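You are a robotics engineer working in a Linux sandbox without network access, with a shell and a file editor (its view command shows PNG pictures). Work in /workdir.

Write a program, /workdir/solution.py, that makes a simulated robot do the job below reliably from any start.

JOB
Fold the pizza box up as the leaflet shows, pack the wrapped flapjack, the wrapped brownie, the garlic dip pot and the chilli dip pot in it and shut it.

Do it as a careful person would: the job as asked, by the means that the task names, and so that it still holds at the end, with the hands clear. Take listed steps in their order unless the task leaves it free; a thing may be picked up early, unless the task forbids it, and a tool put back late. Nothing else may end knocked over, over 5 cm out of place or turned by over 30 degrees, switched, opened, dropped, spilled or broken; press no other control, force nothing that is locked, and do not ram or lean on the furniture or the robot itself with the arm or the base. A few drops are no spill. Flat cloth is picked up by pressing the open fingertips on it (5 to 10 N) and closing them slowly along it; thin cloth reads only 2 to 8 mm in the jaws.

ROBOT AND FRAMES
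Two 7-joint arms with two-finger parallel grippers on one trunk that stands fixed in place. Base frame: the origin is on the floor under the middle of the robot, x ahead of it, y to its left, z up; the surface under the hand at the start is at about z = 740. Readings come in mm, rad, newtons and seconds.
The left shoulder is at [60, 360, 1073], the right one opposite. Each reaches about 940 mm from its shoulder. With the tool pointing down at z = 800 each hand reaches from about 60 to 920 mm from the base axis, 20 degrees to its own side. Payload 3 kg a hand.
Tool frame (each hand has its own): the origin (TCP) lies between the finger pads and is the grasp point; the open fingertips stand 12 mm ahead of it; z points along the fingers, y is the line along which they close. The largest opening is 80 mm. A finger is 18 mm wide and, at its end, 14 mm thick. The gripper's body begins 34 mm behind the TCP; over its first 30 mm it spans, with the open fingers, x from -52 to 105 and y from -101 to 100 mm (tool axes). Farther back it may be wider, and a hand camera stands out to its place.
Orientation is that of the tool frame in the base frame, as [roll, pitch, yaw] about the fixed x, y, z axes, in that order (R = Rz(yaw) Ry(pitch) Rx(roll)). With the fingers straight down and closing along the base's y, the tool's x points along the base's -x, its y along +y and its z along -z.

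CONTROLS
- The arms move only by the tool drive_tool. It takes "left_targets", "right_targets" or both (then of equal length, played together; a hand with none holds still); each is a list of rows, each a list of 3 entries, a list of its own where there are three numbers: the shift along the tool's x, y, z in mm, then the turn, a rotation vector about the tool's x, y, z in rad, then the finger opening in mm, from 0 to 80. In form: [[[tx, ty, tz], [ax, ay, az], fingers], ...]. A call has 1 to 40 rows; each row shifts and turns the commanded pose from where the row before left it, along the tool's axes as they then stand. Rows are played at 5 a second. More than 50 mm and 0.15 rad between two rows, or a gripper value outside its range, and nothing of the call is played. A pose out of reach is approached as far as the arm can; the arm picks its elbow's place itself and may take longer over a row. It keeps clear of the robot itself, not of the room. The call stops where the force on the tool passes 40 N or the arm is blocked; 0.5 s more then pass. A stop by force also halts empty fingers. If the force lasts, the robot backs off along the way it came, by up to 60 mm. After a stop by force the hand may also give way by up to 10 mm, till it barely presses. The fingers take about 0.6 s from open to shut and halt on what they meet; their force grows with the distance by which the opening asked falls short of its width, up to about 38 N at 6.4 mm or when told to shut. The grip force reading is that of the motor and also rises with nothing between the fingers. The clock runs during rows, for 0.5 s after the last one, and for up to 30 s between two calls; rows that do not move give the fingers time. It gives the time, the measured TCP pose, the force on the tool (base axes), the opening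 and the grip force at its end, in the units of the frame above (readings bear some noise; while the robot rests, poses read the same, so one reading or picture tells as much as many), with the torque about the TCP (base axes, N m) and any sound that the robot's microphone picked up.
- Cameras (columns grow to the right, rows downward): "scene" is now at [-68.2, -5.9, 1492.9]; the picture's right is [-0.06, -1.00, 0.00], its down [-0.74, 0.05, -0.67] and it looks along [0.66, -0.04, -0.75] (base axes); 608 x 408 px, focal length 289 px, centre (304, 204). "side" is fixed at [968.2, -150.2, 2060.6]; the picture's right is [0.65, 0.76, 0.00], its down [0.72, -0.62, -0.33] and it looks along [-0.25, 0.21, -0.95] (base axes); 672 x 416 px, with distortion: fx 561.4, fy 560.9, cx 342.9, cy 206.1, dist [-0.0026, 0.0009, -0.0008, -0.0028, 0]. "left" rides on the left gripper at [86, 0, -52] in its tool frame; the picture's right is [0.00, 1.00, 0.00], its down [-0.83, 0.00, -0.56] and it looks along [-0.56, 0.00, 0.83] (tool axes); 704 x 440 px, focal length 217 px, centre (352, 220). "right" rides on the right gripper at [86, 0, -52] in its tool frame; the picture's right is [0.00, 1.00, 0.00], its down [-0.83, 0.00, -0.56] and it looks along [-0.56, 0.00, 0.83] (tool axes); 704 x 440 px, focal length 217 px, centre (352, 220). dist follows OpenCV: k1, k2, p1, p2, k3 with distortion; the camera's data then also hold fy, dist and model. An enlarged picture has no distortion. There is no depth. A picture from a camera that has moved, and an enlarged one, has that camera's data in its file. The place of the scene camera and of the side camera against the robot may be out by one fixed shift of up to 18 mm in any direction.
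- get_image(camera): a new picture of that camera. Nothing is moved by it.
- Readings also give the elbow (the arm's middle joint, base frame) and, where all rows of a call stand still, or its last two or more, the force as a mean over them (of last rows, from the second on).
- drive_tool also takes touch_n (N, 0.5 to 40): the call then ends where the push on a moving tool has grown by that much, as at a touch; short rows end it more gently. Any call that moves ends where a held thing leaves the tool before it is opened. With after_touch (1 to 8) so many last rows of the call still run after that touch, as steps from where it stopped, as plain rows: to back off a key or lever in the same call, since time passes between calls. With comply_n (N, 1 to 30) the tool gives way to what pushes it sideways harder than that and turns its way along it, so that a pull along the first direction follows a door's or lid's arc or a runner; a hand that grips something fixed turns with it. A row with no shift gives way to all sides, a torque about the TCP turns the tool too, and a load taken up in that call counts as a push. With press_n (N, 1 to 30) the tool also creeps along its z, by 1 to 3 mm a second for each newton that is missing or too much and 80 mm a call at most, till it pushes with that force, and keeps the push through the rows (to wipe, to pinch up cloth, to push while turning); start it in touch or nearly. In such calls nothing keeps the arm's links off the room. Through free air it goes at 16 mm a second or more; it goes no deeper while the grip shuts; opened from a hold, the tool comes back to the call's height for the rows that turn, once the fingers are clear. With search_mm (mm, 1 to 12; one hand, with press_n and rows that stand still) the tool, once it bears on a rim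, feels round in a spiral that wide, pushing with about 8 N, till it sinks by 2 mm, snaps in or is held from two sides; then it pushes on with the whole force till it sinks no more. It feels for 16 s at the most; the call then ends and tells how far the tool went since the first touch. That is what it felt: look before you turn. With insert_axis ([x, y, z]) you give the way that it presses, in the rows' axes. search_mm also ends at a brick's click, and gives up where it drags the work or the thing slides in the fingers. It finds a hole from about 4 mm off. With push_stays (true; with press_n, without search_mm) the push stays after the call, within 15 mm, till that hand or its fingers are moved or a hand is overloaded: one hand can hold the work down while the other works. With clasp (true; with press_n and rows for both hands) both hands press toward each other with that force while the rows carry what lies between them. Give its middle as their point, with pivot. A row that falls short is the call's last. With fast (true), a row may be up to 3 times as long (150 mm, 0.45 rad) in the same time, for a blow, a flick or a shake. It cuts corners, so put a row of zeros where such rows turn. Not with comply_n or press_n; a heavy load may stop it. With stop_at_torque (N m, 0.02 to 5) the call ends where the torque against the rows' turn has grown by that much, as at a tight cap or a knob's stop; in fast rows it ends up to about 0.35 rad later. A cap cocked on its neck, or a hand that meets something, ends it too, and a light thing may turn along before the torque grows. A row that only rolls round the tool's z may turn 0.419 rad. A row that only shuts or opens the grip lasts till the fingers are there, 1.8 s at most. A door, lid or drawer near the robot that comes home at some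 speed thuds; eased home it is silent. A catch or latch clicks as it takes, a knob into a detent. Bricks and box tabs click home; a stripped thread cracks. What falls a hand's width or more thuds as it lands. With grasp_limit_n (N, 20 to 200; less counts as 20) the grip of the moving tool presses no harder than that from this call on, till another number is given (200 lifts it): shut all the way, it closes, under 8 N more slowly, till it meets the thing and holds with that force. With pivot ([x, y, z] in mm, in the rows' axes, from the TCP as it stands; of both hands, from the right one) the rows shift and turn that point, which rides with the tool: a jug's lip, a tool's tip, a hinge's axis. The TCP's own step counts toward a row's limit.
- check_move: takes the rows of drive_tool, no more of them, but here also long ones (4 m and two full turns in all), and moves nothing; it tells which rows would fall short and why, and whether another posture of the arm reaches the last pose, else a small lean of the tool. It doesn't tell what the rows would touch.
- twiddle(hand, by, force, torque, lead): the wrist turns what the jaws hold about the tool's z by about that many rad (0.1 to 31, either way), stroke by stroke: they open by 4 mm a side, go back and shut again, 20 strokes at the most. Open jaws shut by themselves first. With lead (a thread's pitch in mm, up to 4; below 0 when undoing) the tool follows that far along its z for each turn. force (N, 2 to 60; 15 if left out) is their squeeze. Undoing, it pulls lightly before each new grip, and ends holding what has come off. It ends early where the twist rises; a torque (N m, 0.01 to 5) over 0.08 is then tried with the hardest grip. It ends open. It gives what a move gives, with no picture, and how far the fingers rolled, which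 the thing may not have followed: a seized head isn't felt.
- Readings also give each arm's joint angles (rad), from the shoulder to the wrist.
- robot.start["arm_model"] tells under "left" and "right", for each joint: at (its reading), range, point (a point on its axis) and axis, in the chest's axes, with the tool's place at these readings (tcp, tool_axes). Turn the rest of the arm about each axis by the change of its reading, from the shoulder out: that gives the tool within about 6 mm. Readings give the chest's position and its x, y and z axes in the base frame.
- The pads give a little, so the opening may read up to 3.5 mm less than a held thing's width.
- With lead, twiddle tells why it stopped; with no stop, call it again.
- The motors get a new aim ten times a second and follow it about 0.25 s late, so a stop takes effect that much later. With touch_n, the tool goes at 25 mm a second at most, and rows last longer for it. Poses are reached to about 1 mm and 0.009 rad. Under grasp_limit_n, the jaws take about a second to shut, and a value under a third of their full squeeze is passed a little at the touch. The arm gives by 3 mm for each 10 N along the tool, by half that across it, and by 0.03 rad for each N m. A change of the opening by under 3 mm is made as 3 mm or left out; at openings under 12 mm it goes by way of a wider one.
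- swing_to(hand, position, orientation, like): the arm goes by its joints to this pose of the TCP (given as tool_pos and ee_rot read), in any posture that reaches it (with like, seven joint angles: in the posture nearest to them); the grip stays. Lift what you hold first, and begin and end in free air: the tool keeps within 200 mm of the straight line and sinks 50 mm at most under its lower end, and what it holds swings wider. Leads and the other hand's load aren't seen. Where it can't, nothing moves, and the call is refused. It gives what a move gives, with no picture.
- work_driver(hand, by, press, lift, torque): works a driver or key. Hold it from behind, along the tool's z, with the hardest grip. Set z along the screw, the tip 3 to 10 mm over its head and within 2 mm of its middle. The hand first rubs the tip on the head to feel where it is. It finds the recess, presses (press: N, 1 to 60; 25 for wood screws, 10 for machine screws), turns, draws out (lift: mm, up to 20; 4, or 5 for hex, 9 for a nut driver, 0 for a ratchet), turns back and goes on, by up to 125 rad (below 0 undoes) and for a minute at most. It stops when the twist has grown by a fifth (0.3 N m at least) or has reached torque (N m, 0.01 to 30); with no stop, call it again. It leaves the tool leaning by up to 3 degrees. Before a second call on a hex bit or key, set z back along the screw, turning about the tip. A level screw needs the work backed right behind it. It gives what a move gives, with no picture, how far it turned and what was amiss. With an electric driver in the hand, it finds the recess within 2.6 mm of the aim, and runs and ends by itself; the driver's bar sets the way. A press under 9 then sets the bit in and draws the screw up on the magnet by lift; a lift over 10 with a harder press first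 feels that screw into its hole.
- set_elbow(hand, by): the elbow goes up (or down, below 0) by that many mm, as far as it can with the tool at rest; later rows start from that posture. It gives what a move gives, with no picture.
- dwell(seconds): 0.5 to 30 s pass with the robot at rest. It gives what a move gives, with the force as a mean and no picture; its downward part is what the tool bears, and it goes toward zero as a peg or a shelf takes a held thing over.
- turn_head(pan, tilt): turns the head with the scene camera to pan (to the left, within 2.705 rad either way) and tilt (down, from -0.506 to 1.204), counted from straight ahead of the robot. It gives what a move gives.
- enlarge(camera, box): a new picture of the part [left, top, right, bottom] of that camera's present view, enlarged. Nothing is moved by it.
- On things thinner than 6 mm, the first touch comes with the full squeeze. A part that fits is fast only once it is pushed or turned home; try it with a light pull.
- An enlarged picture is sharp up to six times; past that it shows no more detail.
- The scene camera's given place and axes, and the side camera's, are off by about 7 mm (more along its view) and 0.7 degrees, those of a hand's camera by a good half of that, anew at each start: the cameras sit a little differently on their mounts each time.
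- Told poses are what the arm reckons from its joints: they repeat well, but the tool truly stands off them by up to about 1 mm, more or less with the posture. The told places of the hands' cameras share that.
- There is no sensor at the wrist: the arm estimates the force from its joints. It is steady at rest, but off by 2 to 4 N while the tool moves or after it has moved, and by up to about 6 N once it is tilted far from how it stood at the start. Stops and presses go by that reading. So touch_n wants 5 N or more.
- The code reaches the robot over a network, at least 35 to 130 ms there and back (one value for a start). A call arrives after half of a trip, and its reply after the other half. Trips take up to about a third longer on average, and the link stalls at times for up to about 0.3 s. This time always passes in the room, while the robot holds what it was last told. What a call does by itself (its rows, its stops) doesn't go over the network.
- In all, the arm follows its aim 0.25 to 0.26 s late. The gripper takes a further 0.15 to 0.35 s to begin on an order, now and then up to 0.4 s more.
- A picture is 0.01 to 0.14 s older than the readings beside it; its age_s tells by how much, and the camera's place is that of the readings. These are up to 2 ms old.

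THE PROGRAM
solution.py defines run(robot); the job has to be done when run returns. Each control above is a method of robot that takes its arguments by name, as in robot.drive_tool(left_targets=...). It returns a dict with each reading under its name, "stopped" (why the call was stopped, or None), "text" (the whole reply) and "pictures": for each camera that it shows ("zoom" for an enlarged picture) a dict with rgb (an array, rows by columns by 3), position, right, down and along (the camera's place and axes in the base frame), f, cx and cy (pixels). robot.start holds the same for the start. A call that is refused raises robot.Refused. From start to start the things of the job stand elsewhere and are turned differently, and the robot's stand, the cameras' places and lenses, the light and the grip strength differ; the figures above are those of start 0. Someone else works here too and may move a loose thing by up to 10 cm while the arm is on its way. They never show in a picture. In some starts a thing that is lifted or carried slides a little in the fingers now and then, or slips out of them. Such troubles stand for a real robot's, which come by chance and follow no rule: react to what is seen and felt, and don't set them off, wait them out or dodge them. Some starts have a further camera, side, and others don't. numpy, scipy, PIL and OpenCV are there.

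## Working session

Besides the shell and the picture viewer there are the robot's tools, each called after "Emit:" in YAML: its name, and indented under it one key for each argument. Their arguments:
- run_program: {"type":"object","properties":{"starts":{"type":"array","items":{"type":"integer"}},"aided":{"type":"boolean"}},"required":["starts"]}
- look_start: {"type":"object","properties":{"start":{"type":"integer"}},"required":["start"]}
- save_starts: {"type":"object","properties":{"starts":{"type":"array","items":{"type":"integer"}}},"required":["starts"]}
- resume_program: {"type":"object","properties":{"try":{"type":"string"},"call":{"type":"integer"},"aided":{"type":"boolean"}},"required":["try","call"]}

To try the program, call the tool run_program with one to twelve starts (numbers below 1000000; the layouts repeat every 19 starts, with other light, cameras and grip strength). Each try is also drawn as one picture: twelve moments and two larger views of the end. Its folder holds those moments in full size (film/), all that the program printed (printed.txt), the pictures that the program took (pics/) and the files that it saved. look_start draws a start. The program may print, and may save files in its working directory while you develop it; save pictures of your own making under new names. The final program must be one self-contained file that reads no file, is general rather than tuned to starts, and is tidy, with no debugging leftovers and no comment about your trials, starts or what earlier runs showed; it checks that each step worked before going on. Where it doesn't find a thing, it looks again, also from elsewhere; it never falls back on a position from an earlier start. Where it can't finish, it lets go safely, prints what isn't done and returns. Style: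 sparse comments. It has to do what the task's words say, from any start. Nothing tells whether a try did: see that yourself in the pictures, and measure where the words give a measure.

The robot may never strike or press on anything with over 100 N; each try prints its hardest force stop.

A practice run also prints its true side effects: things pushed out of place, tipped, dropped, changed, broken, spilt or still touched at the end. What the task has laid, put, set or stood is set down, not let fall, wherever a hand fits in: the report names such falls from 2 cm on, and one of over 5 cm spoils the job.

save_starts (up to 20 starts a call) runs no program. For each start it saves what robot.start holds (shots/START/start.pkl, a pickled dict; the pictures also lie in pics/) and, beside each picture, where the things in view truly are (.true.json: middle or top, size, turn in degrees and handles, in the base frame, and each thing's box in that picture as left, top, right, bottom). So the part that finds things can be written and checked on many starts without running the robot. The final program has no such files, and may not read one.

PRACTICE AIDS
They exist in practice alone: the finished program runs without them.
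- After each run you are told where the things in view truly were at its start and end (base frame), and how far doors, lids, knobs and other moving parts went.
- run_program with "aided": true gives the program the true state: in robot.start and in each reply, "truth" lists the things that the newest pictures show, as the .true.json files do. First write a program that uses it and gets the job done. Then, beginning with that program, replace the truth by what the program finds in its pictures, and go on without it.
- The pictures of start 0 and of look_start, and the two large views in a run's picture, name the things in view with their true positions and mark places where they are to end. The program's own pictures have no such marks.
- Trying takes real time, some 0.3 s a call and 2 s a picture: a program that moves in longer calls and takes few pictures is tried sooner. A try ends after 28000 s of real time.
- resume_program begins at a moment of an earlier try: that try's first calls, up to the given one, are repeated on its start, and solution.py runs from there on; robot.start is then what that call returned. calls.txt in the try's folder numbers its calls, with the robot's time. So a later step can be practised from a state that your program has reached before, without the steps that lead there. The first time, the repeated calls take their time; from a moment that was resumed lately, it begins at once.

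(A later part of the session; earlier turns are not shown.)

```bash
cd /workdir && cat src/e_bench.py; cat over.py
```

```text
class Bench:
    """Keeps track of the box and the food, and brings the box to where the hands can work on it."""

    def __init__(self, robot):
        self.robot, self.arms, self.table = robot, Arms(robot), Table()
        self.errors = {camera: np.zeros(6) for camera in ('scene', *HANDS)}
        self.whites, self.food = {}, {}
        self.box = Box((550, 150, 0), {})

    def angle(self, crease):
        return self.box.fold.get(crease, 0)

    def expect(self, angles):
        self.box = self.box.bent(angles)

    def view(self, camera, part=None):
        reply = self.robot.get_image(camera=camera) if part is None else self.robot.enlarge(camera=camera, box=part)
        view = View(camera, reply['pictures'][camera if part is None else 'zoom'],
                    self.arms.pose(camera)[1] if camera in HANDS else np.eye(3),
                    self.errors[camera], self.whites.get(camera), robot_solids(self.arms, camera))
        self.whites[camera] = view.white
        return view

    def clear_height(self):
        return max(75, max(solid[:, 2].max() for solid in self.box.solids()) - TABLE + 35)

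    def overhead(self, x, y, turn=90):
        """Poses high over this point from which both hand cameras see the table."""
        return {'left': ROOM((x, y + 140, 250), down(180 - turn)), 'right': ROOM((x, y - 140, 250), down(180 + turn))}

    def parked(self, hand):
        y = self.box.origin[1]
        return ROOM((430, y + 380, 250), down(150)) if hand == 'left' else ROOM((430, y - 400, 230), down(270))

    def calibrate(self):
        """Finds the flat blank and, from it, how the cameras sit on their mounts. Returns the views."""
        self.robot.turn_head(pan=.15, tilt=.85)
        for shift in (0, 50, -50):
            views = []
            for x, turn in ((480, 0), (600, 175), (540, 90)):
                self.arms.travel(self.overhead(x, 140 + shift, turn), 200)
                views += [self.view(hand) for hand in HANDS]
            self.scene = self.view('scene')
            self.errors = {camera: np.zeros(6) for camera in self.errors}
            box, _ = fit([self.scene], search(self.scene, self.box, range(-180, 180, 4)))
            self.box, _ = fit(views + [self.scene], box, errors=self.errors, reaches=(45, 30, 20, 12, 6, 4, 3))
            if min(agreement([view], self.box) for view in views) > .7:
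                return views + [self.scene]
        raise Lost('the flat box')

    def measure(self, views, box, creases):
        """Fits the box to the views; if that is poor, starts again from other angles at the creases."""
        best = box, 0
        for guess in [box] + [box.bent({crease: angle}) for crease in creases for angle in (90, 0, 45)]:
            guess, _ = fit(views, guess)
            for crease in creases:
                guess = scan(views, guess, crease, range(-60 if 'ear' in crease[0] else 0, 131, 4))
            guess, doubt = fit(views, guess, list(guess.fold), reaches=(10, 6, 4, 3))
            best = max(best, (guess, agreement(views, guess) * (doubt < 2)), key=lambda found: found[1])
            if best[1] > .9:
                break
        return best

    def posts(self, shift):
        """A point beside the box, from which its creases show end on, and one over it."""
        x, y = self.box.origin[0], np.clip(self.box.origin[1], 40, 260) + shift
        beside = (min(x + 190, 630), min(y + 80, 270)) if self.angle('back') > 20 else (max(x - 170, 410), y)
        return [beside, (np.clip(x, 500, 570), y)]

    def survey(self, *creases):
        """Finds the box and measures these creases."""
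        for shift, least in ((0, .82), (0, .82), (60, .76), (-60, .7)):
            views = []
            for post in self.posts(shift)[not creases:]:
                self.arms.travel(self.overhead(*post), self.clear_height())
                for hand in HANDS:
                    self.arms.untwist(hand)
                views += [self.view(hand) for hand in HANDS]
            self.scene = self.view('scene')
            found = self.measure(views, self.box, creases)
            if found[1] < .88:
                box = search(self.scene, self.box, self.box.yaw + np.arange(-60, 61, 4))
                found = max(self.measure(views, fit(views + [self.scene], box)[0], creases), found, key=lambda f: f[1])
            self.box = found[0]
            if found[1] > least:
                return self.table.update(self.scene, self.box, self.food.values())
        raise Lost('the box')

    def glance(self, hands):
        """Checks, from where the hands are, that the box has not been moved."""
        views = [self.view(hand) for hand in hands]
        box, _ = fit(views, self.box, list(self.box.fold), leeway=(4, 4, 1.5), reaches=(10, 6, 4, 3))
        if agreement(views, box) < .65 or norm((box.place - self.box.place) * (1, 1, 2)) > 8:
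            raise Trouble('the box is not where it was')

    def approach(self, goals):
        """Brings hands over their goals, looks once more and lowers them. An idle hand is parked."""
        idle = {hand: self.parked(hand) for hand in HANDS if hand not in goals}
        self.arms.travel({**idle, **goals}, self.clear_height(), land=False)
        self.glance(goals)
        self.arms.go({hand: [goal] + STILL for hand, goal in goals.items()}, step=20, touch_n=15)

    def pinch(self, hand, goal, least=1.5, most=16):
        self.arms.go({hand: [(*goal[:2], 0)] + STILL * 2})
        if not least < self.arms.opening(hand) < most:
            raise Trouble('the card is not in the jaws')

    def let_go(self):
        """Opens the jaws, wide for springy card and a little for food, and draws both hands back."""
        arms = self.arms
        wider = {hand: np.interp(arms.opening(hand), (1, 1.5, 30, 36, 48), (0, 70, 70, 50, 57)) for hand in HANDS}
        with suppress(Trouble):
            arms.go({hand: [(None, None, max(wider[hand], arms.grip[hand]))] + STILL * 3 for hand in HANDS},
                    grasp_limit_n=200)
        back = {hand: [(p - 50 * rotation[:, 2], None, None)] for hand, (p, rotation) in arms.aim.items()}
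        try:
            arms.go(back, step=15)
        except Trouble:
            for hand in HANDS:
                with suppress(Trouble):
                    arms.go({hand: back[hand]}, step=15)

    def settle(self, needs):
        """Moves the box, if it has to, to a place that suits the work."""
        for _ in range(6):
            goal = self.table.better_place(needs, self.box)
            if goal is None:
                return
            try:
                (self.carry if self.angle(('side', 1)) > 70 else self.slide)(goal)
            except Trouble as trouble:
                print(f'moving the box: {trouble}')
                self.let_go()
            self.survey()

    def lead(self, hands, route):
        """Takes the box along the route with the hands that are on it."""
        arms = self.arms
        held = {hand: (self.box.local(arms.aim[hand][0]), self.box.axes.T @ arms.aim[hand][1]) for hand in hands}
        ways = {hand: [Frame.flat(*place)(*held[hand], at=(0, 0, 0)) for place in route] for hand in hands}
        try:
            arms.go({hand: way[1:] for hand, way in ways.items()}, step=10 if len(hands) > 1 else 25)
        finally:
            off = sum(norm([waypoint[0] - arms.pose(hand)[0] for waypoint in ways[hand]], axis=1) for hand in hands)
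            self.box = self.box.at(route[off.argmin()])

    def slide(self, goal):
        """Slides the flat blank under a fingertip of each hand."""
        turn = wrap(goal[2] - self.box.yaw)
        route = self.table.route(self.box, goal)[:int(12 * min(1, 85 / max(abs(turn), 1))) + 1]
        self.approach({hand: self.box(*pose, 0) for hand, pose in self.table.press_points(route).items()})
        self.arms.press(HANDS, 11)
        self.lead(HANDS, route)

    def carry(self, goal):
        """Slides the box by a wall."""
        tip, rotation = ((0, -93.1, 16), down(180)) if self.angle('front') > 80 else ((92.5, 0, 16), down(90))
        self.approach({'left': self.box(tip, rotation, 36)})
        self.pinch('left', self.box(tip, rotation))
        self.lead(['left'], self.table.route(self.box, goal, [('left', tip, rotation)]))
        self.arms.go({'left': [(None, None, 36)] + STILL})

    def uncover(self, cover):
        """Holds the blank down, pinches the cloth that lies on these points of its rim and draws it off."""
        arms, (x, y, _) = self.arms, self.box.local(cover).mean(0)
        line = self.box.sub(x, y, 90 * np.sign(y) if abs(y - 83) > 2 * abs(x) else 90 - 90 * np.sign(x))
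        rim = line.local(np.vstack(self.box.solids()))[:, 0].max()
        puller, holder = HANDS[::1 if line.origin[1] > self.box.origin[1] else -1]
        spot = max(block((-60, 60), (-50, 50), (10, 10)),
                   key=lambda spot: spare_reach(holder, spot, down(0), self.box.place[None]))

        def outside(x, z, opening):
            return line((rim + x, 0, z), down(0, 20, 180), opening)
        self.approach({holder: self.box(spot, down(HEADING[holder] - self.box.yaw), 0), puller: outside(12, 100, 80)})
        arms.press([holder], 20)
        for z in (25, 16, 12, 9):
            arms.go({puller: [outside(12, z, 80)] + STILL * 2}, step=8)
            if arms.force(puller)[2] > 7:
                break
        arms.go({puller: [outside(12, z, opening) for opening in range(70, -1, -10)] + STILL * 2})
        arms.go({puller: [outside(50, z + 4, 0)] + STILL}, step=3)
        arms.go({puller: [outside(50, z + 4, 50)] + STILL * 2 + [outside(30, 60, 50), outside(10, 120, 50)]}, step=10)

    def find_food(self, name):
        """Looks for it with the head, then from above with the right hand."""
        corners = self.scene.pixels(block((250, 850), (-420, 380), (TABLE, TABLE)))
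        part = np.clip([*corners.min(0), *corners.max(0)], 0, self.scene.size[::-1] * 2).tolist()
        for post in (None, (480, -120), (600, -220), (480, -300), (400, -20), (520, 100)):
            if post:
                self.arms.travel({'left': self.parked('left'), 'right': ROOM((*post, 270), down(180))}, 240)
            view = self.view('right') if post else self.view('scene', part)
            item, score = match_food(view, FOOD[name], Frame.flat(550, -20, 0, TABLE + BOARD), 400, 2.5,
                                     range(-90, 90, 15))
            if score > .75:
                self.food[name] = item
                return item
        raise Lost('the ' + name)

    def see_food(self, name, guess, heading):
        """Its place near the guess as the right hand sees it, or None. Glare may hide it from one side."""
        food = FOOD[name]
        for aside in (0, 60, -60):
            post = Frame.flat(*guess.origin[:2], heading)((0, aside, 85), down(0), food.size[1] + 14)
            self.arms.travel({'left': self.parked('left'), 'right': post}, 85, land=False)
            view = self.view('right')
            item, _ = match_food(view, food, guess, 30, 1.5, range(-30, 31, 5))
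            floor = CARD if self.in_box(item) else BOARD if on_board(view, food, item) else 0
            sight = item.point((0, 0, food.height)) - view.eye.origin
            under = item.origin + sight * (TABLE + floor - item.origin[2]) / sight[2]
            item, score = match_food(view, food, Frame(under, item.axes), 3, .5, range(-4, 5))
            if score > .78:
                return item

    def in_box(self, item):
        return np.abs(self.box.local(item.origin)[:2]).max() < 85


# ---------------- development overlay ----------------
import sys, pickle, base64, zlib, traceback, time
np.set_printoptions(precision=1, suppress=True, linewidth=250)
_LOG = open('log.txt', 'w')
_print = print
def log(*a):
    _LOG.write(' '.join(str(x) for x in a) + '\n'); _LOG.flush()
def print(*a):
    log('PRINT', *a); _print(*[str(x)[:110] for x in a])
SH = {'left side': 'Ls', 'right side': 'Rs', 'left front ear': 'Lfe', 'right front ear': 'Rfe', 'left back ear': 'Lbe', 'right back ear': 'Rbe', 'front wall': 'Fw', 'wall top': 'Top', 'inner wall': 'In', 'back wall': 'Bw', 'lid': 'Lid', 'left lid wing': 'Lw', 'right lid wing': 'Rw', 'lid flap': 'Fl'}
KEY = {('side', -1): 'Ls', ('side', 1): 'Rs', ('front ear', -1): 'Lfe', ('front ear', 1): 'Rfe', ('back ear', -1): 'Lbe', ('back ear', 1): 'Rbe', 'front': 'Fw', 'top': 'Top', 'inner': 'In', 'back': 'Bw', 'lid': 'Lid', ('wing', -1): 'Lw', ('wing', 1): 'Rw', 'flap': 'Fl'}
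class Spy:
    def __init__(s, robot):
        s.r, s.start, s.Refused, s.n, s.job, s.true, s.last, s.t = robot, robot.start, robot.Refused, 0, None, {}, {}, 0
        s.note(robot.start); s.changes()
    def note(s, r):
        s.t = r.get('t', s.t)
        for t in r.get('truth') or []:
            k = SH.get(t['name'][10:])
            if k: s.true[k] = t['now']
            elif t['name'] == 'pizza box': s.true['box'] = vec(*t['centre'], t['yaw'], t['tilt'])
            elif t['name'] in FOOD or t['name'] == 'green board': s.true[t['name']] = vec(*t['centre'], t['yaw'], t.get('tilt', 0))
    def changes(s):
        o = []
        for k, v in s.true.items():
            if np.abs(v - s.last.get(k, 0)).max() > 1.5:
                s.last[k] = v; o.append(f"{k.replace('wrapped ', '').replace(' dip pot', '')}={v if np.isscalar(v) else v.astype(int)}")
        return ' '.join(o)
    def where(s):
        f, o = sys._getframe(2), []
        while f:
            if f.f_globals is globals() and f.f_code.co_name not in ('go', 'run', 'carry_out', 'w', '<listcomp>', '<dictcomp>', '_run'): o.append(f'{f.f_code.co_name}:{f.f_lineno}')
            f = f.f_back
        return '<'.join(o[:2])
    def __getattr__(s, name):
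        def call(**kw):
            s.n += 1
            try: r = getattr(s.r, name)(**kw)
            except s.Refused as e:
                log(f'[{s.n}] REFUSED', name, s.where(), e); raise
            s.note(r)
            if name in ('drive_tool', 'dwell', 'swing_to'):
                B, o = s.job.box, []
                for h in HANDS:
                    F = vec(*r.get(h + '_mean force', r[h + '_ft_force'])) @ B.axes
                    if h + '_targets' in kw or kw.get('hand') == h:
                        R = Rotation.from_euler('xyz', r[h + '_ee_rot']).as_matrix()
                        o.append(f"{h[0]}{B.local(r[h + '_tool_pos'] + R @ TIP).round().astype(int)}F{F.round().astype(int)}o{r[h + '_opening']:.0f}" + (f"g{r[h + '_finger_force']:.0f}" if r[h + '_finger_force'] > 3 else ''))
                    elif norm(F) > 7: o.append(f'({h[0]}F{F.round().astype(int)})')
                if name == 'swing_to': o.append(str(np.round(r[kw['hand'] + '_joint angles'], 1)))
                extra = [l for l in r['text'].split('\n') if l and not l.startswith(('t:', 'left_', 'right_', 'chest', 'head', 'left joints', 'right joints', 'stops so far'))]
                log(f"[{s.n} {s.t:.0f}] {s.where()}", *o, ('STOP ' + r['stopped'][:100]) if r['stopped'] else '', extra or '', s.changes())
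            return r
        return call
def _err(j):
    t = j.robot.true.get('box')
    return '' if t is None else f'err {np.r_[(j.box.origin - t[:3])[:2], wrap(j.box.yaw - t[3])]}'
def _wrap(cls, name, after):
    f = getattr(cls, name)
    def w(j, *a, **k):
        try: r = f(j, *a, **k)
        except Exception as e:
            log(f'  ## {name} raised {type(e).__name__} {e}'); raise
        after(j, r, *a); return r
    setattr(cls, name, w)
AG = []
_agreement = agreement
def agreement(views, box):
    AG.append(round(float(_agreement(views, box)), 2)); return AG[-1]
def _ag():
    o = list(AG); AG.clear(); return o
_wrap(Bench, 'calibrate', lambda j, r: log('  == calibrate', j.box.place, _err(j), _ag(), j.errors))
_wrap(Bench, 'uncover', lambda j, r, c: log('  == uncover', len(c), j.box.local(c).min(0), j.box.local(c).max(0)))
_wrap(Bench, 'survey', lambda j, r, *c: log(f'  == survey @{j.robot.n}', j.box.place, _err(j), _ag(), *[f"{KEY[k]} {j.angle(k):.0f}/{j.robot.true.get(KEY[k])}" for k in c], j.robot.changes()))
_wrap(Bench, 'glance', lambda j, r, *c: log(f'  == glance @{j.robot.n}', _err(j), _ag(), j.robot.changes()))
def _food(j, r, name, *a):
    t = j.robot.true.get(name)
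    log(f'  == food @{j.robot.n}', name, None if r is None else np.r_[r.origin, r.yaw], '' if t is None or r is None else f'err {np.r_[(r.origin - t[:3])[:2], wrap(r.yaw - t[3], 180)]}', SC)
    SC.clear()
SC = []
_match = match_food
def match_food(*a):
    r = _match(*a); SC.append(round(float(r[1]), 2)); return r
_wrap(Bench, 'find_food', _food); _wrap(Bench, 'see_food', _food)
_wrap(Table, 'better_place', lambda t, r, needs, box: r is not None and log('  == move to', r, 'margin', t.margin(needs, box.place[None]), '->', t.margin(needs, r[None]), 'edge', t.edge))
VIEWS = {}
def _view(j, v, camera, *a):
    r = {k: x for k, x in j.arms.reading.items() if k.startswith(HANDS)}
    VIEWS[j.robot.n] = dict(camera=camera, reading=r, place=j.box.place, fold=j.box.fold, true=dict(j.robot.true), errors=dict(j.errors), white=v.white, where=j.robot.where(), food={k: f.place for k, f in j.food.items()})
    open('views.pkl', 'wb').write(pickle.dumps(VIEWS))
_wrap(Bench, 'view', _view)
_carry = Job.carry_out
def _dump(j):
    d = {k: v for k, v in j.__dict__.items() if k not in ('robot', 'arms', 'scene', 'box', 'table', 'food', 'start')}
    return dict(d=d, box=(j.box.place, j.box.fold), food={k: (v.origin, v.axes) for k, v in j.food.items()}, table=dict(j.table.__dict__))
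def carry_out(j, name, *a):
    if name in SKIP: return True
    log(f'#### {name} @{j.robot.n} t={j.robot.t}')
    STATES[name] = (j.robot.n, _dump(j)); open('states.pkl', 'wb').write(zlib.compress(pickle.dumps(STATES)))
    if name == UNTIL: raise SystemExit
    return _carry(j, name, *a)
Job.carry_out = carry_out
STATES, SKIP = {}, []
_init = Job.__init__
def __init__(j, robot):
    _init(j, robot); robot.job = j
    if RESUME:
        name, n, st = pickle.loads(zlib.decompress(base64.b64decode(RESUME)))
        robot.n = n; j.__dict__.update(st['d']); j.box = Box(*st['box']); j.table.__dict__.update(st['table'])
        j.food = {k: Frame(*v) for k, v in st['food'].items()}
        names = [s[0] for s in j.steps()]; SKIP.extend(names[:names.index(name)])
        j.start = lambda: setattr(j, 'scene', j.view('scene'))
Job.__init__ = __init__
_run = run
def run(robot):
    t0 = time.process_time(); spy = Spy(robot)
    try: _run(spy)
    except SystemExit: pass
    except Exception: log(traceback.format_exc()); _print('EXC', traceback.format_exc()[-300:])
    log('END', spy.t, 'cpu', round(time.process_time() - t0), {k: v for k, v in spy.true.items()})
```

```bash
cd /workdir && sed -n 1,250p src/f_job.py
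```

```text
GRIP_HEIGHT = 6  # of the fingertips over the food's underside
CARRY_HEIGHT, SHUT_HEIGHT = 55, 49  # of the fingertips over the table
FINGERS = np.array([(x * (8.7 + .04 * k), y * (14 + .22 * k), -k) for x in (1, -1) for y in (1, -1) for k in (0, 24)])


def at_edge(hinge, side, angle, radius, lean=0, rise=0):
    """The corner of an open pad on the free edge of a side, as that swings about the hinge's y."""
    tip = radius * cos(angle), 0, radius * sin(angle) + rise
    return hinge(tip, rot_y(lean) @ down(-10 * side), 80, (-8.5, -40 * side, 12))


def within(low, high):
    return lambda *angles: low < min(angles) and max(angles) < high


class Job(Bench):
    def ease_side(self, side):
        """One hand holds the side down; the other lifts the rest of the blank by its far edge."""
        arms, holder, worker = self.arms, *HANDS[::side]
        far = self.angle(('side', -side))
        outward, inward = [self.box.sub(91.5 * side, -72, 90 + turn * side) for turn in (-90, 90)]

        def holding(z):
            return outward((17, 5 * side, z), down(0, 12, 90 * side), 0)

        def arc(angle, depth, rise=0):
            return at_edge(inward, -side, angle, 183 + 39.3 * cos(far) - depth, angle / 4, rise)
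        self.approach({holder: holding(11), worker: arc(0, -12, 12)})
        arms.press([holder], 18)
        depth = 6 if far > 5 else 10
        arms.go({worker: [arc(0, -6, 4), arc(0, -5, -1), arc(0, depth, -1)]}, step=5)
        if far <= 5:
            depth = arms.bear(worker, partial(arc, 1), depth, 15)
        top = 35 if far > 5 else 33
        arms.go({worker: [arc(a, depth) for a in (2, 3.5, *np.linspace(5, top, 12))]})
        arms.wait(3)
        arms.go({worker: [arc(a, depth) for a in (29, 24, 19, 15, 11, 8)] + [arc(7, 0), arc(7, -12)]}, step=15)
        arms.go({holder: [holding(16)]}, step=3)
        self.expect({('side', side): 10})

    def raise_side(self, side):
        """One hand holds the base; the other bends the side well over, so that it springs back upright."""
        arms, worker, holder = self.arms, *HANDS[::side]
        start, hinge = min(self.angle(('side', side)), 90), self.box.sub(91.5 * side, -72, 90 - 90 * side)

        def beside(depth, above=0):
            return at_edge(hinge, side, 0, 39.3 * cos(start) - depth, 0, max(1.5, 39.3 * sin(start) - 6) + above)

        def arc(angle, depth=0):
            radius, lean, rise = [np.interp(angle, (18, 26, 34, 43, 52, 62), values) for values in (
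                (39 - depth, 39 - depth, 39 - depth, 37 - depth / 2, 35, 32.3),
                (0, 2, 6, 11, 16, 20), (-5, -6, -6, -6, -6, 0))]
            return at_edge(hinge, side, angle, radius, lean, rise)
        self.approach({holder: hinge((-116, 0, 11), down(180, 18), 0), worker: beside(-12, 10)})
        arms.press([holder], 18)
        arms.go({worker: [beside(-6)]}, step=5)
        depth = arms.bear(worker, beside, 6, 12) if start < 20 else 4
        arms.go({worker: [arc(a, depth) for a in (18, 26, 34, 43, 52, *np.linspace(62, 148, 8)) if a > start + 3]})
        for top in range(152, 173, 4):
            arms.go({worker: [arc(top)] + STILL * 2})
            if arms.load(worker) > 19:
                break
        arms.wait(4)
        arms.go({worker: [arc(a) for a in np.linspace(top - 15, 65, 4)] + [at_edge(hinge, side, 46, 54, 20)]})
        self.expect({('side', side): 90, ('front ear', side): -28, ('back ear', side): -28})

    def fold_ears(self, ear):
        arms, end = self.arms, 1 if ear == 'back ear' else -1
        worker, holder = HANDS[::end]
        starts = {side: min(-25, self.angle((ear, side))) for side in (1, -1) if self.angle((ear, side)) < 65}
        first = max(starts)

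        def pushing(side, angle, gap=0):
            turn = end * side
            rotation = down(90 * turn, 10)
            along, out = vec(-sin(angle), turn * cos(angle), 0), vec(cos(angle), turn * sin(angle), 0)
            tip = (6, 0, 16) + 33 * along + (1.4 + gap - (FINGERS @ rotation.T @ out).min()) * out
            return self.box.sub(91.5 * side, 93.3 * end, 90 - 90 * side)(tip, rotation, 0)
        self.approach({holder: self.box((0, -55 * end, 10), down(-90 * end, 12), 0),
                       worker: pushing(first, starts[first], 8)})
        arms.press([holder], 12)
        for side, start in starts.items():
            if side != first:
                arms.travel({worker: pushing(side, start, 8)}, 65)
            arms.go({worker: [pushing(side, a) for a in np.linspace(start + 10, 154, 10)]})
            arms.wait(4)
            arms.go({worker: [pushing(side, a, gap) for a, gap in ((135, 0), (110, 0), (85, 3))]})
            self.expect({(ear, side): 90})

    def tip_over(self, tip, rotation, crease, angle, **holder):
        """Pinches a wall and tips the box over a crease of its base, which bends that crease against the table."""
        def tipped(a, sink=0):
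            frame = self.box.hinged(vec(0, crease, CARD / 2), rot_x(-np.sign(crease) * a))
            p, goal, _ = frame(tip, rotation)
            return p - (0, 0, sink), goal, None
        self.approach({'left': self.box(tip, rotation, 36), **holder})
        self.pinch('left', tipped(0))
        if holder:
            self.arms.press(holder, 12)
        angles = np.linspace(0, angle, int(angle / 7) + 2)
        self.arms.go({'left': [tipped(a, 1) for a in angles[1:]]})
        self.arms.wait(3)
        self.arms.go({'left': [tipped(a) for a in angles[-2::-1]] + [(None, None, 36)] + STILL})

    def ease_front(self):
        self.tip_over((92, 55, 14), down(90, 20), -96.5, 34, right=self.box((0, -113, 12), down(270, 20), 0))
        self.expect({'front': 15})

    def hold_base(self, goal):
        self.approach({'left': self.box((30, 62, 11), down(90, 18), 0), 'right': goal})
        self.arms.press(['left'], 18)

    def raise_front(self):
        wide, start = 83.5, self.angle('front')

        def pushing(x, z):
            return self.box.sub(-20, -96.5, -90)((x, 0, z), down(0, 7), 0, (-8.7, 0, 12))

        def arc(angle, gap=-4):
            return pushing(wide * cos(angle) + gap, max(6, wide * sin(angle) - 16))
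        self.hold_base(pushing(wide * cos(start) + 12, 14 + wide * sin(start) / 2))
        self.arms.go({'right': [arc(start, 8), *map(arc, np.linspace(start, 75, 9)), pushing(0, 68)]}, step=8)
        self.arms.wait(2)
        self.arms.go({'right': [pushing(38, 65), pushing(68, 65), pushing(74, 100)]}, step=15)
        self.expect({'front': 46})

    def on_front(self, out, z, opening, lean=0, finger=1):
        """The tip of a pad (1 the inner, -1 the outer, 0 midway) in line with one of the front wall's tabs."""
        return self.box.sub(-49, -96.5, -90)((out, 0, z), down(-90, lean, 0), opening, (0, finger * opening / 2, 12))

    def roll_front(self):
        """The back of one finger stands the wall up and tips it over; the jaws then close on it."""
        arms, pad, start, curled = self.arms, self.on_front, self.angle('front'), self.angle('inner') > 20

        def edge(angle, gap=0):
            return pad(83.5 * cos(angle) + 14 + gap, 83.5 * sin(angle) - 11, 50)

        def back(angle, gap=0):
            return pad(39 * cos(angle) + 1.4 + gap, 39 * sin(angle) - 6, 80, 18, -1)

        def curling(angle):
            out, lean = -6.8 - 32.5 * cos(angle) - 1.4 * sin(angle), np.interp(angle, (0, 65), (12, 0))
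            z = 40.5 - 32.5 * sin(angle) + 1.4 * cos(angle) - np.interp(angle, (55, 75), (3, 0))
            return pad(out, z, (2.5 - out + 3 * (angle < 20)) / cos(lean), lean)
        self.hold_base(back(start, 12) if curled else edge(start, 12))
        if curled:
            arms.go({'right': [*map(back, np.linspace(start, 92, 4)), pad(1, 34, 46, 18, -1)] + STILL}, step=7)
        else:
            arms.go({'right': [*map(edge, np.linspace(start, 68, 3)), pad(30, 77, 50), pad(15, 81, 50)]}, step=10)
            way = [pad(14 - 41 * sin(a) + 1.4 * cos(a), 40.5 + 41 * cos(a) + 1.4 * sin(a), 50, a / 6)
                   for a in (10, 20, 30, 40, 48, 55)]
            arms.go({'right': way + [pad(-31, 55, 50, 12), pad(-39.5, 40, 50, 12)]}, step=7)
        self.expect({'front': 52, 'top': 55, 'inner': 45})
        for angle in (15, 30, 45, 55, 65, 75):
            arms.go({'right': [curling(angle)]}, step=6)
            if arms.load('right') > 28:
                raise Trouble('the wall jams')
            if angle == 30:
                arms.go({'left': arms.up('left', 60) + [self.box((30, 220, 100), down(90, 18))]})
        self.latch_tabs()

    def latch_tabs(self):
        """Pinches the double wall and rocks it: outward frees tabs that jam on the base, inward clicks them home."""
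        arms = self.arms

        def astride(lean, opening=0, z=11):
            return self.on_front(-3.4 + lean / 14, z, opening, lean, 0)
        arms.clicks = 0
        arms.go({'right': [astride(0)] + STILL * 6})
        for lean in (-4, -8, -12, 12, 0, -6, -12, -16, 16, 0, -8, -14, -20):
            arms.go({'right': [astride(lean)] + STILL * 2})
            if arms.clicks > 1:
                self.expect({'front': 89.5, 'top': 80, 'inner': 99})
                break
        opening = 30 if arms.clicks > 1 else 70
        arms.go({'right': [astride(0, opening)] + STILL * 2 + [astride(0, opening, 55)]})

    def raise_back(self):
        self.tip_over((0, -93.1, 16), down(180), 96.5, 90)
        self.expect({'back': 32})

    def on_lid(self, x, y, opening, **angles):
        """The left hand in line with the lid's flap, with these angles at the creases."""
        return self.box.bent(angles).panels['flap']((x, y, CARD / 2), rot_x(-90) @ down(180), opening)

    def fold_wing(self, side):
        """The left hand holds the lid up; a finger of the right one pushes the wing over and flat."""
        arms, rest = self.arms, self.angle('back')
        held = next((a for a in (36, 40, 44) if spare_reach(*at_wing(a), self.box.place[None]) > 20), 48)

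        def holding(y, opening, back=rest):
            return self.on_lid(50 * side, y, opening, back=back, flap=0)

        def pad(x, z):
            lid = self.box.bent({'back': held}).panels['lid']
            return lid((side * (86.5 + x), 270, CARD / 2 + z), down(-90, 15, 90 - 90 * side), 80, (0, -40 * side, 12))

        def edge(a, push):
            return pad(31.5 * cos(a) - 2.1 - push * cos(15), 31.5 * sin(a) - 7.7 + push * sin(15))

        def face(a, radius=25):
            return pad(radius * cos(a) + 1.4 * sin(a), radius * sin(a) - 1.4 * cos(a))
        self.approach({'left': holding(385, 50), 'right': pad(50, 70)})
        arms.go({'left': [holding(305, 50)]})
        self.pinch('left', holding(305, 0))
        arms.go({'left': [holding(305, 0, a) for a in np.linspace(rest, held, 5)[1:]]})
        arms.go({'right': [edge(0, -8)]})
        arms.go({'right': [edge(0, 0), edge(0, 3)] + STILL}, step=4)
        arms.go({'right': [edge(a, 3) for a in (4, 8, 16, 24, 24, 34, 46, 58, 70, 70)]
                 + [face(a) for a in (90, 105, 120, 135, 150, 160)]})
        for z in (4, -1, -4, -7, -10):
            arms.go({'right': [pad(-24, z)] + STILL})
            if arms.load('right') > 14:
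                break
        arms.wait(1)
        arms.go({'right': [face(160), face(135), face(110), face(85, 27), pad(15, 45), pad(15, 80)]})
        arms.go({'left': [holding(305, 0, a) for a in np.linspace(held, rest, 5)[1:]]
                 + [(None, None, 50)] + STILL + [holding(385, 50)]})
        self.expect({('wing', side): 98})

    def fold_flap(self):
        """Bends it part of the way only: it has to spring against the front wall to keep the lid shut."""
        arms, start = self.arms, self.angle('flap')
        self.approach({'left': self.on_lid(0, 385, 40)})
        arms.go({'left': [self.on_lid(0, 330.3, 40)]})
        self.pinch('left', self.on_lid(0, 330.3, 0))
        arms.go({'left': [self.on_lid(0, 330.3, 0, flap=a) for a in np.linspace(start, 112, 15)[1:]]})
        arms.wait(4)
        arms.go({'left': [self.on_lid(0, 330.3, 0, flap=a) for a in np.linspace(112, 66, 7)[1:]]
                 + [(None, None, 24)] + STILL + [self.on_lid(0, 380, 24, flap=66)]})
        self.expect({'flap': 64})

    def grip_heading(self, name):
        """Bars are taken across; pots so that the fingers keep clear of the other food and the walls."""
        item, food = self.food[name], FOOD[name]
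        if not food.round:
            return 260 + wrap(item.yaw - 260, 180)

        def merit(heading):
            tips = item.point([(x, y * s, 0) for x in (-9, 9) for y in (34, 48) for s in (1, -1)]
                              @ rot_z(heading - item.yaw).T)
            gaps = [-FOOD[key].depth(FOOD[key].size, *other.local(tips).T[:2]).max()
                    for key, other in self.food.items() if key != name]
            walls = np.abs(np.abs(self.box.local(tips)[:, :2]).max(1) - 91).min() - 3
            return min(14, walls, *gaps) - abs(heading - 250) / 30
        return max(range(170, 351, 5), key=merit)

    def spot(self, name):
```

```bash
cd /workdir && sed -n 250,470p src/f_job.py; cat S R vv.py ed.py
```

```text
    def spot(self, name):
        x, y, yaw = FOOD[name].spot
        return Frame(self.box.point((x, y, CARD)), self.box.axes @ rot_z(yaw))

    def in_place(self, name):
        """While more is to come it has to keep to its spot; after that, only clear of the wings and the flap."""
        item, food, spot = self.food[name], FOOD[name], self.spot(name)
        if not all(map(self.in_box, self.food.values())):
            return max(norm(item.origin - spot.origin), np.ptp(food.size) * abs(sin(item.yaw - spot.yaw))) < 8
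        rim = self.box.point(np.pad(patch((-77, 77, -79, 94)), ((0, 0), (0, 1))))
        return food.depth(food.size, *item.local(rim).T[:2]).max() < 0

    def track(self, name):
        """Brings the right hand over it and makes sure of its place."""
        for _ in range(4):
            item = self.see_food(name, self.food[name], self.grip_heading(name))
            steady = item is not None and norm((item.origin - self.food[name].origin)[:2]) < 12
            self.food[name] = item or self.find_food(name)
            if steady:
                return
        raise Trouble('it is not where it was')

    def pick_up(self, name):
        """Returns the place to which it can be put back."""
        arms, width = self.arms, FOOD[name].size[1]
        home = Frame(self.food[name].origin, rot_z(self.grip_heading(name) - 180))

        def above(z):
            return home((0, 0, z), down(180), width + 14)
        arms.go({'right': [above(70), above(50)] + STILL}, step=15)
        arms.go({'right': [above(GRIP_HEIGHT)] + STILL}, step=15, touch_n=10)
        arms.go({'right': [(None, None, 0)] + STILL * 2}, grasp_limit_n=20)
        if not width - 12 < arms.opening('right') < width + 5:
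            raise Trouble('it is not in the jaws')
        return home

    def set_down(self, place):
        """Lowers the food until something bears it, and lets go."""
        arms = self.arms

        def at(z):
            return place((0, 0, GRIP_HEIGHT + z), down(180))
        arms.travel({'right': at(0)}, CARRY_HEIGHT, land=False)
        arms.go({'right': [at(13)] + STILL * 2}, step=15)
        free = arms.force('right')[2]
        for z in (8, 4, 0):
            arms.go({'right': [at(z)] + STILL * 2})
            if arms.force('right')[2] - free > 6:
                break
        arms.go({'right': [(None, None, arms.opening('right') + 9)] + STILL * 2})
        arms.go({'right': [at(40), at(80)]}, step=25, grasp_limit_n=200)

    def pack(self, name):
        arms = self.arms
        self.track(name)
        if self.in_place(name):
            return
        home = self.pick_up(name)
        try:
            arms.go({'right': arms.up('right', CARRY_HEIGHT)}, step=15)
            arms.travel({'right': self.spot(name)((0, 0, 0), down(180))}, CARRY_HEIGHT, land=False)
            self.glance(HANDS)
            self.set_down(self.spot(name))
        except Trouble:
            arms.wait(1.5)
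            if arms.grip['right'] == 0 and arms.opening('right') > 30:
                self.set_down(home)
            raise
        self.food[name] = self.spot(name)
        self.track(name)
        if not self.in_place(name):
            raise Trouble('it does not lie in its place')

    def count_food(self):
        for name in FOOD:
            self.pack(name)

    def lid_pose(self, back, lid, y, lean, opening=0, shift=0):
        """The left hand's forward finger on the outside of the lid, with these angles at the creases."""
        box, outer = self.box, 14 * (90 - lid > lean)
        spot = box.local(box.bent({'back': back, 'lid': lid}).panels['lid'].point((0, y + outer * (opening > 0), 0)))
        return box(spot + (0, shift, 0), down(180, lean, 90), opening, (0, -opening / 2 - outer, 12))

    def tucking(self, y, z=50):
        return self.box((0, y, z), down(270, np.interp(y, (-82, -60), (20, 27))), 0, (-8.7, 0, 12))

    def lower_lid(self):
        """The left hand brings the lid down while the right one first holds the box, then tucks the flap in."""
        arms, tucking, back, lid = self.arms, self.tucking, self.angle('back'), self.angle('lid')
        near, far = 205.6, 135.6 + 90 / sin(max(lid, 32))

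        def wall(opening):
            return self.box((-91.5, -58, 24), down(270, 18), opening)

        def behind(back, lid, lean, y=far):
            return self.lid_pose(back, lid, y, lean)

        def astride(lid, lean=26, shift=3):
            return self.lid_pose(90, lid, near, lean, 80, shift)

        def bring(angle, tries):
            """The arm gives, so it is aimed further until its reading shows the lid at this angle."""
            aim, finger = angle, (0, -40, 12)
            for _ in range(tries):
                arms.go({'left': [astride(aim)] + STILL * 2}, step=5)
                lag = (Frame(*arms.pose('left')).point(finger) - Frame(*astride(angle)[:2]).point(finger))[2] / 1.2
                if lag < .8:
                    return True
                aim += min(lag, 3)
        self.approach({'left': self.lid_pose(back + 3, lid, 400, 30), 'right': wall(20)})
        self.pinch('right', wall(0))
        arms.go({'left': [behind(back - 8, lid, 53, 350), behind(back - 8, lid, 53)]})
        arms.go({'left': [behind(a, lid, np.interp(a, (40, 90), (53, 45))) for a in np.linspace(back, 90, 9)]
                 + [behind(90, a, 45) for a in np.linspace(lid, max(lid, 32), 5)[1:]]})
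        lid = max(lid, 32) + 3
        arms.go({'left': [behind(90, lid - 2, 42, .84 * far + .16 * near), behind(90, lid - 1, 38, (far + near) / 2),
                          self.lid_pose(90, lid, near, 34, 40), astride(lid, 32, 0)] + STILL}, step=20)
        arms.go({'right': [wall(20)] + STILL})
        arms.go({'right': [self.box((-91.5, -72, 70), down(270, 20)), self.box((-60, -190, 80), down(270, 20), 0),
                           tucking(-160, 60)]})
        arms.go({'left': [astride(a, np.interp(a, (35, 60), (32, 26)), np.interp(a, (35, 70), (0, 3)))
                          for a in np.linspace(lid, 75, 8)[1:]]})
        if not bring(78.5, 3):
            raise Trouble('the lid does not come down')
        arms.go({'right': [tucking(-115)]})
        arms.go({'right': [tucking(-82)]}, step=5)
        if not bring(83, 5):
            arms.go({'left': [astride(65)]}, step=5)
            raise Trouble('the flap does not go in')
        arms.go({'right': [tucking(-100), tucking(-120, 75)]}, step=12)
        arms.go({'right': [tucking(-60, 84), tucking(-60, 66)]})
        arms.go({'right': [tucking(-60, SHUT_HEIGHT)]}, step=4)
        arms.go({'left': [astride(65, shift=12), self.box((0, 120, 130), down(180, 25, 90))]})

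    def shut_lid(self):
        if self.angle('back') + self.angle('lid') < 165:
            self.lower_lid()
        else:
            self.approach({'right': self.tucking(-60, 85)})
            self.arms.go({'right': [self.tucking(-60, SHUT_HEIGHT)]}, step=4)
        self.arms.wait(3)
        self.arms.go({'right': [self.tucking(-60, 60)]}, step=4)
        self.expect({'back': 87, 'lid': 93, 'flap': 86})

    def steps(self):
        """Each step: its name, the room it needs, its action, the creases it bends and a test of their angles."""
        both = ('first', 1), ('second', -1)
        return [
            *[(f'{name} side eased', FOR_SIDES, partial(self.ease_side, side), [('side', side)], within(6, 105))
              for name, side in both],
            *[(f'{name} side up', FOR_SIDES, partial(self.raise_side, side), [('side', side)], within(78, 105))
              for name, side in both],
            *[(f'{ear}s in', FOR_WALLS, partial(self.fold_ears, ear), [(ear, 1), (ear, -1)], within(65, 180))
              for ear in ('back ear', 'front ear')],
            ('front wall eased', FOR_WALLS, self.ease_front, ['front'], within(6, 100)),
            ('front wall up', FOR_WALLS, self.raise_front, ['front'], within(33, 100)),
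            ('front wall rolled over', FOR_WALLS, self.roll_front, ['front'], within(80, 100)),
            ('back wall up', FOR_LID, self.raise_back, ['back'], within(24, 100)),
            *[(f'{name} wing in', FOR_LID, partial(self.fold_wing, side), [('wing', side)], within(88, 125))
              for name, side in both],
            ('flap in', FOR_LID, self.fold_flap, ['flap'], within(50, 100)),
            *[(f'{name} packed', FOR_LID, partial(self.pack, name)) for name in FOOD],
            ('food counted', FOR_LID, self.count_food),
            ('lid shut', FOR_LID, self.shut_lid, ['back', 'lid'], lambda back, lid: back > 78 and back + lid > 177),
        ]

    def carry_out(self, name, needs, action, creases=(), test=None):
        """Tries the step until the cameras show that it has worked. Steps without creases check themselves."""
        for _ in range(4):
            try:
                self.settle(needs)
                action()
                if not creases:
                    return True
            except Trouble as trouble:
                print(f'{name}: {trouble}')
                self.let_go()
            self.survey(*creases)
            if creases and test(*map(self.angle, creases)):
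                return True
        return False

    def start(self):
        for _ in range(4):
            cover = covered(self.calibrate(), self.box)
            if len(cover) < 25:
                break
            try:
                self.uncover(cover)
            except Trouble:
                self.let_go()
        for name in FOOD:
            self.find_food(name)
        self.survey()


def run(robot):
    job = Job(robot)
    steps = job.steps()
    try:
        job.start()
        while steps and job.carry_out(*steps[0]):
            del steps[0]
    except Lost as thing:
        print(f'Cannot find {thing}.')
    except (Trouble, robot.Refused) as trouble:
        print(f'Stopped: {trouble}')
    if steps:
        job.let_go()
        print('Not done: ' + ', '.join(step[0] for step in steps))
    else:
        print('The box is folded, packed and shut.')
#!/bin/bash
# ./S RUN [grep-pattern]  : summary lines of a run's log
for d in $(ls -d runs/$1 2>/dev/null || ls -d runs/$1*); do echo "--- $d"; grep -E "${2:-^####|==|##|STOP|PRINT|REFUSED|END|Trace|heard|reach}" $d/log.txt | sed -E 's/ +/ /g; s/\[ /[/g; s/ \]/]/g' | cut -c1-${W:-170}; done
#!/bin/bash
# ./R RUN from-pattern to-pattern : the full log between two patterns
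sed -n "/$2/,/${3:-END}/p" $(ls -d runs/$1 2>/dev/null || ls -d runs/$1*)/log.txt | sed -E 's/ +/ /g; s/\[ /[/g; s/ \]/]/g' | cut -c1-${W:-200}
"""offline views of a run"""
import glob,json,pickle,zlib,sys,os
from PIL import Image
exec(''.join(open(f).read() for f in sorted(glob.glob('/workdir/src/[a-f]_*.py'))))
np.set_printoptions(precision=1,suppress=True,linewidth=200)
KEY = {('side', -1): 'Ls', ('side', 1): 'Rs', ('front ear', -1): 'Lfe', ('front ear', 1): 'Rfe', ('back ear', -1): 'Lbe', ('back ear', 1): 'Rbe', 'front': 'Fw', 'top': 'Top', 'inner': 'In', 'back': 'Bw', 'lid': 'Lid', ('wing', -1): 'Lw', ('wing', 1): 'Rw', 'flap': 'Fl'}
class Rob:
    def __init__(s,r): s.start=r
def picture(d,n):
    ns=[int(l.split()[0]) for l in open(d+'/calls.txt') if 'get_image' in l or 'enlarge' in l]
    fs=sorted((f for f in glob.glob(f'{d}/pics/*.png') if '/000_' not in f),key=lambda f:int(os.path.basename(f).split('_')[0]))
    f=fs[ns.index(n)-len(ns)]; p={k:np.array(v) for k,v in json.load(open(f[:-3]+'json')).items()}; p['rgb']=np.array(Image.open(f).convert('RGB')); return p
_V={}
def meta(run):
    d=sorted(glob.glob(f'/workdir/runs/{run}') or glob.glob(f'/workdir/runs/{run}*'))[0]
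    if d not in _V: _V[d]=pickle.load(open(d+'/views.pkl','rb'))
    return d,_V[d]
def load(run,n):
    d,V=meta(run); m=V[n]; c=m['camera']; arms=Arms(Rob(m['reading']))
    v=View(c,picture(d,n),arms.pose(c)[1] if c in HANDS else np.eye(3),m['errors'][c],m['white'],robot_solids(arms,c)); v.pic=picture(d,n)['rgb']; v.m=m
    v.believed=Box(m['place'],m['fold'])
    t=m['true']
    if 'box' in t: v.true=Box((*t['box'][:2],t['box'][3]),{k:t.get(s,0) for k,s in KEY.items()})
    return v
def draw(v,box,k=2,reach=4,crop=True):
    im=cv2.resize(v.pic,None,fx=k,fy=k,interpolation=cv2.INTER_CUBIC); P=lambda p:tuple(np.int32((p+.5)*k))
    e=Edges(v,box,reach); spots=v.pixels(edge_points(box,v.eye.origin)); miss=np.full(len(e.seen),99.); miss[e.seen]=e.misses(box)
    for p in spots[~e.use]: cv2.circle(im,P(p.clip(-9,3000)),0,(0,0,255),-1)
    for p,m,s in zip(spots[e.use],miss,e.scale): cv2.circle(im,P(p),1,(0,255,0) if abs(m)<max(2,s) else (255,255,0) if m<99 else (255,0,0),-1)
    if crop:
        lo=np.clip(spots.min(0)-15,0,v.size[::-1])*k; hi=np.clip(spots.max(0)+15,0,v.size[::-1])*k; im=im[int(lo[1]):int(hi[1]),int(lo[0]):int(hi[0])]
    return im
def show(ims,cols=2):
    h=max(i.shape[0] for i in ims); w=max(i.shape[1] for i in ims); M=np.zeros((h*((len(ims)+cols-1)//cols),w*min(cols,len(ims)),3),np.uint8)
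    for k,i in enumerate(ims): M[k//cols*h:k//cols*h+i.shape[0],k%cols*w:k%cols*w+i.shape[1]]=i
    I=Image.fromarray(M); I.thumbnail((1500,1100)); I.save('/workdir/v/a.png')
if __name__=='__main__':
    vs=[load(sys.argv[1],int(n)) for n in sys.argv[2].split(',')]
    show([draw(v,getattr(v,sys.argv[3] if len(sys.argv)>3 else 'true')) for v in vs])
def sub(p,*pairs):
    p='/workdir/src/'+[f for f in __import__('os').listdir('/workdir/src') if f[0]==p][0] if len(p)==1 else p
    s=open(p).read()
    for a,b in pairs:
        assert a in s,a
        s=s.replace(a,b)
    open(p,'w').write(s)
def between(p,a,b,new):
    p='/workdir/src/'+[f for f in __import__('os').listdir('/workdir/src') if f[0]==p][0] if len(p)==1 else p
    s=open(p).read(); i=s.index(a); j=s.index(b,i) if b else len(s); open(p,'w').write(s[:i]+new+s[j:])
```

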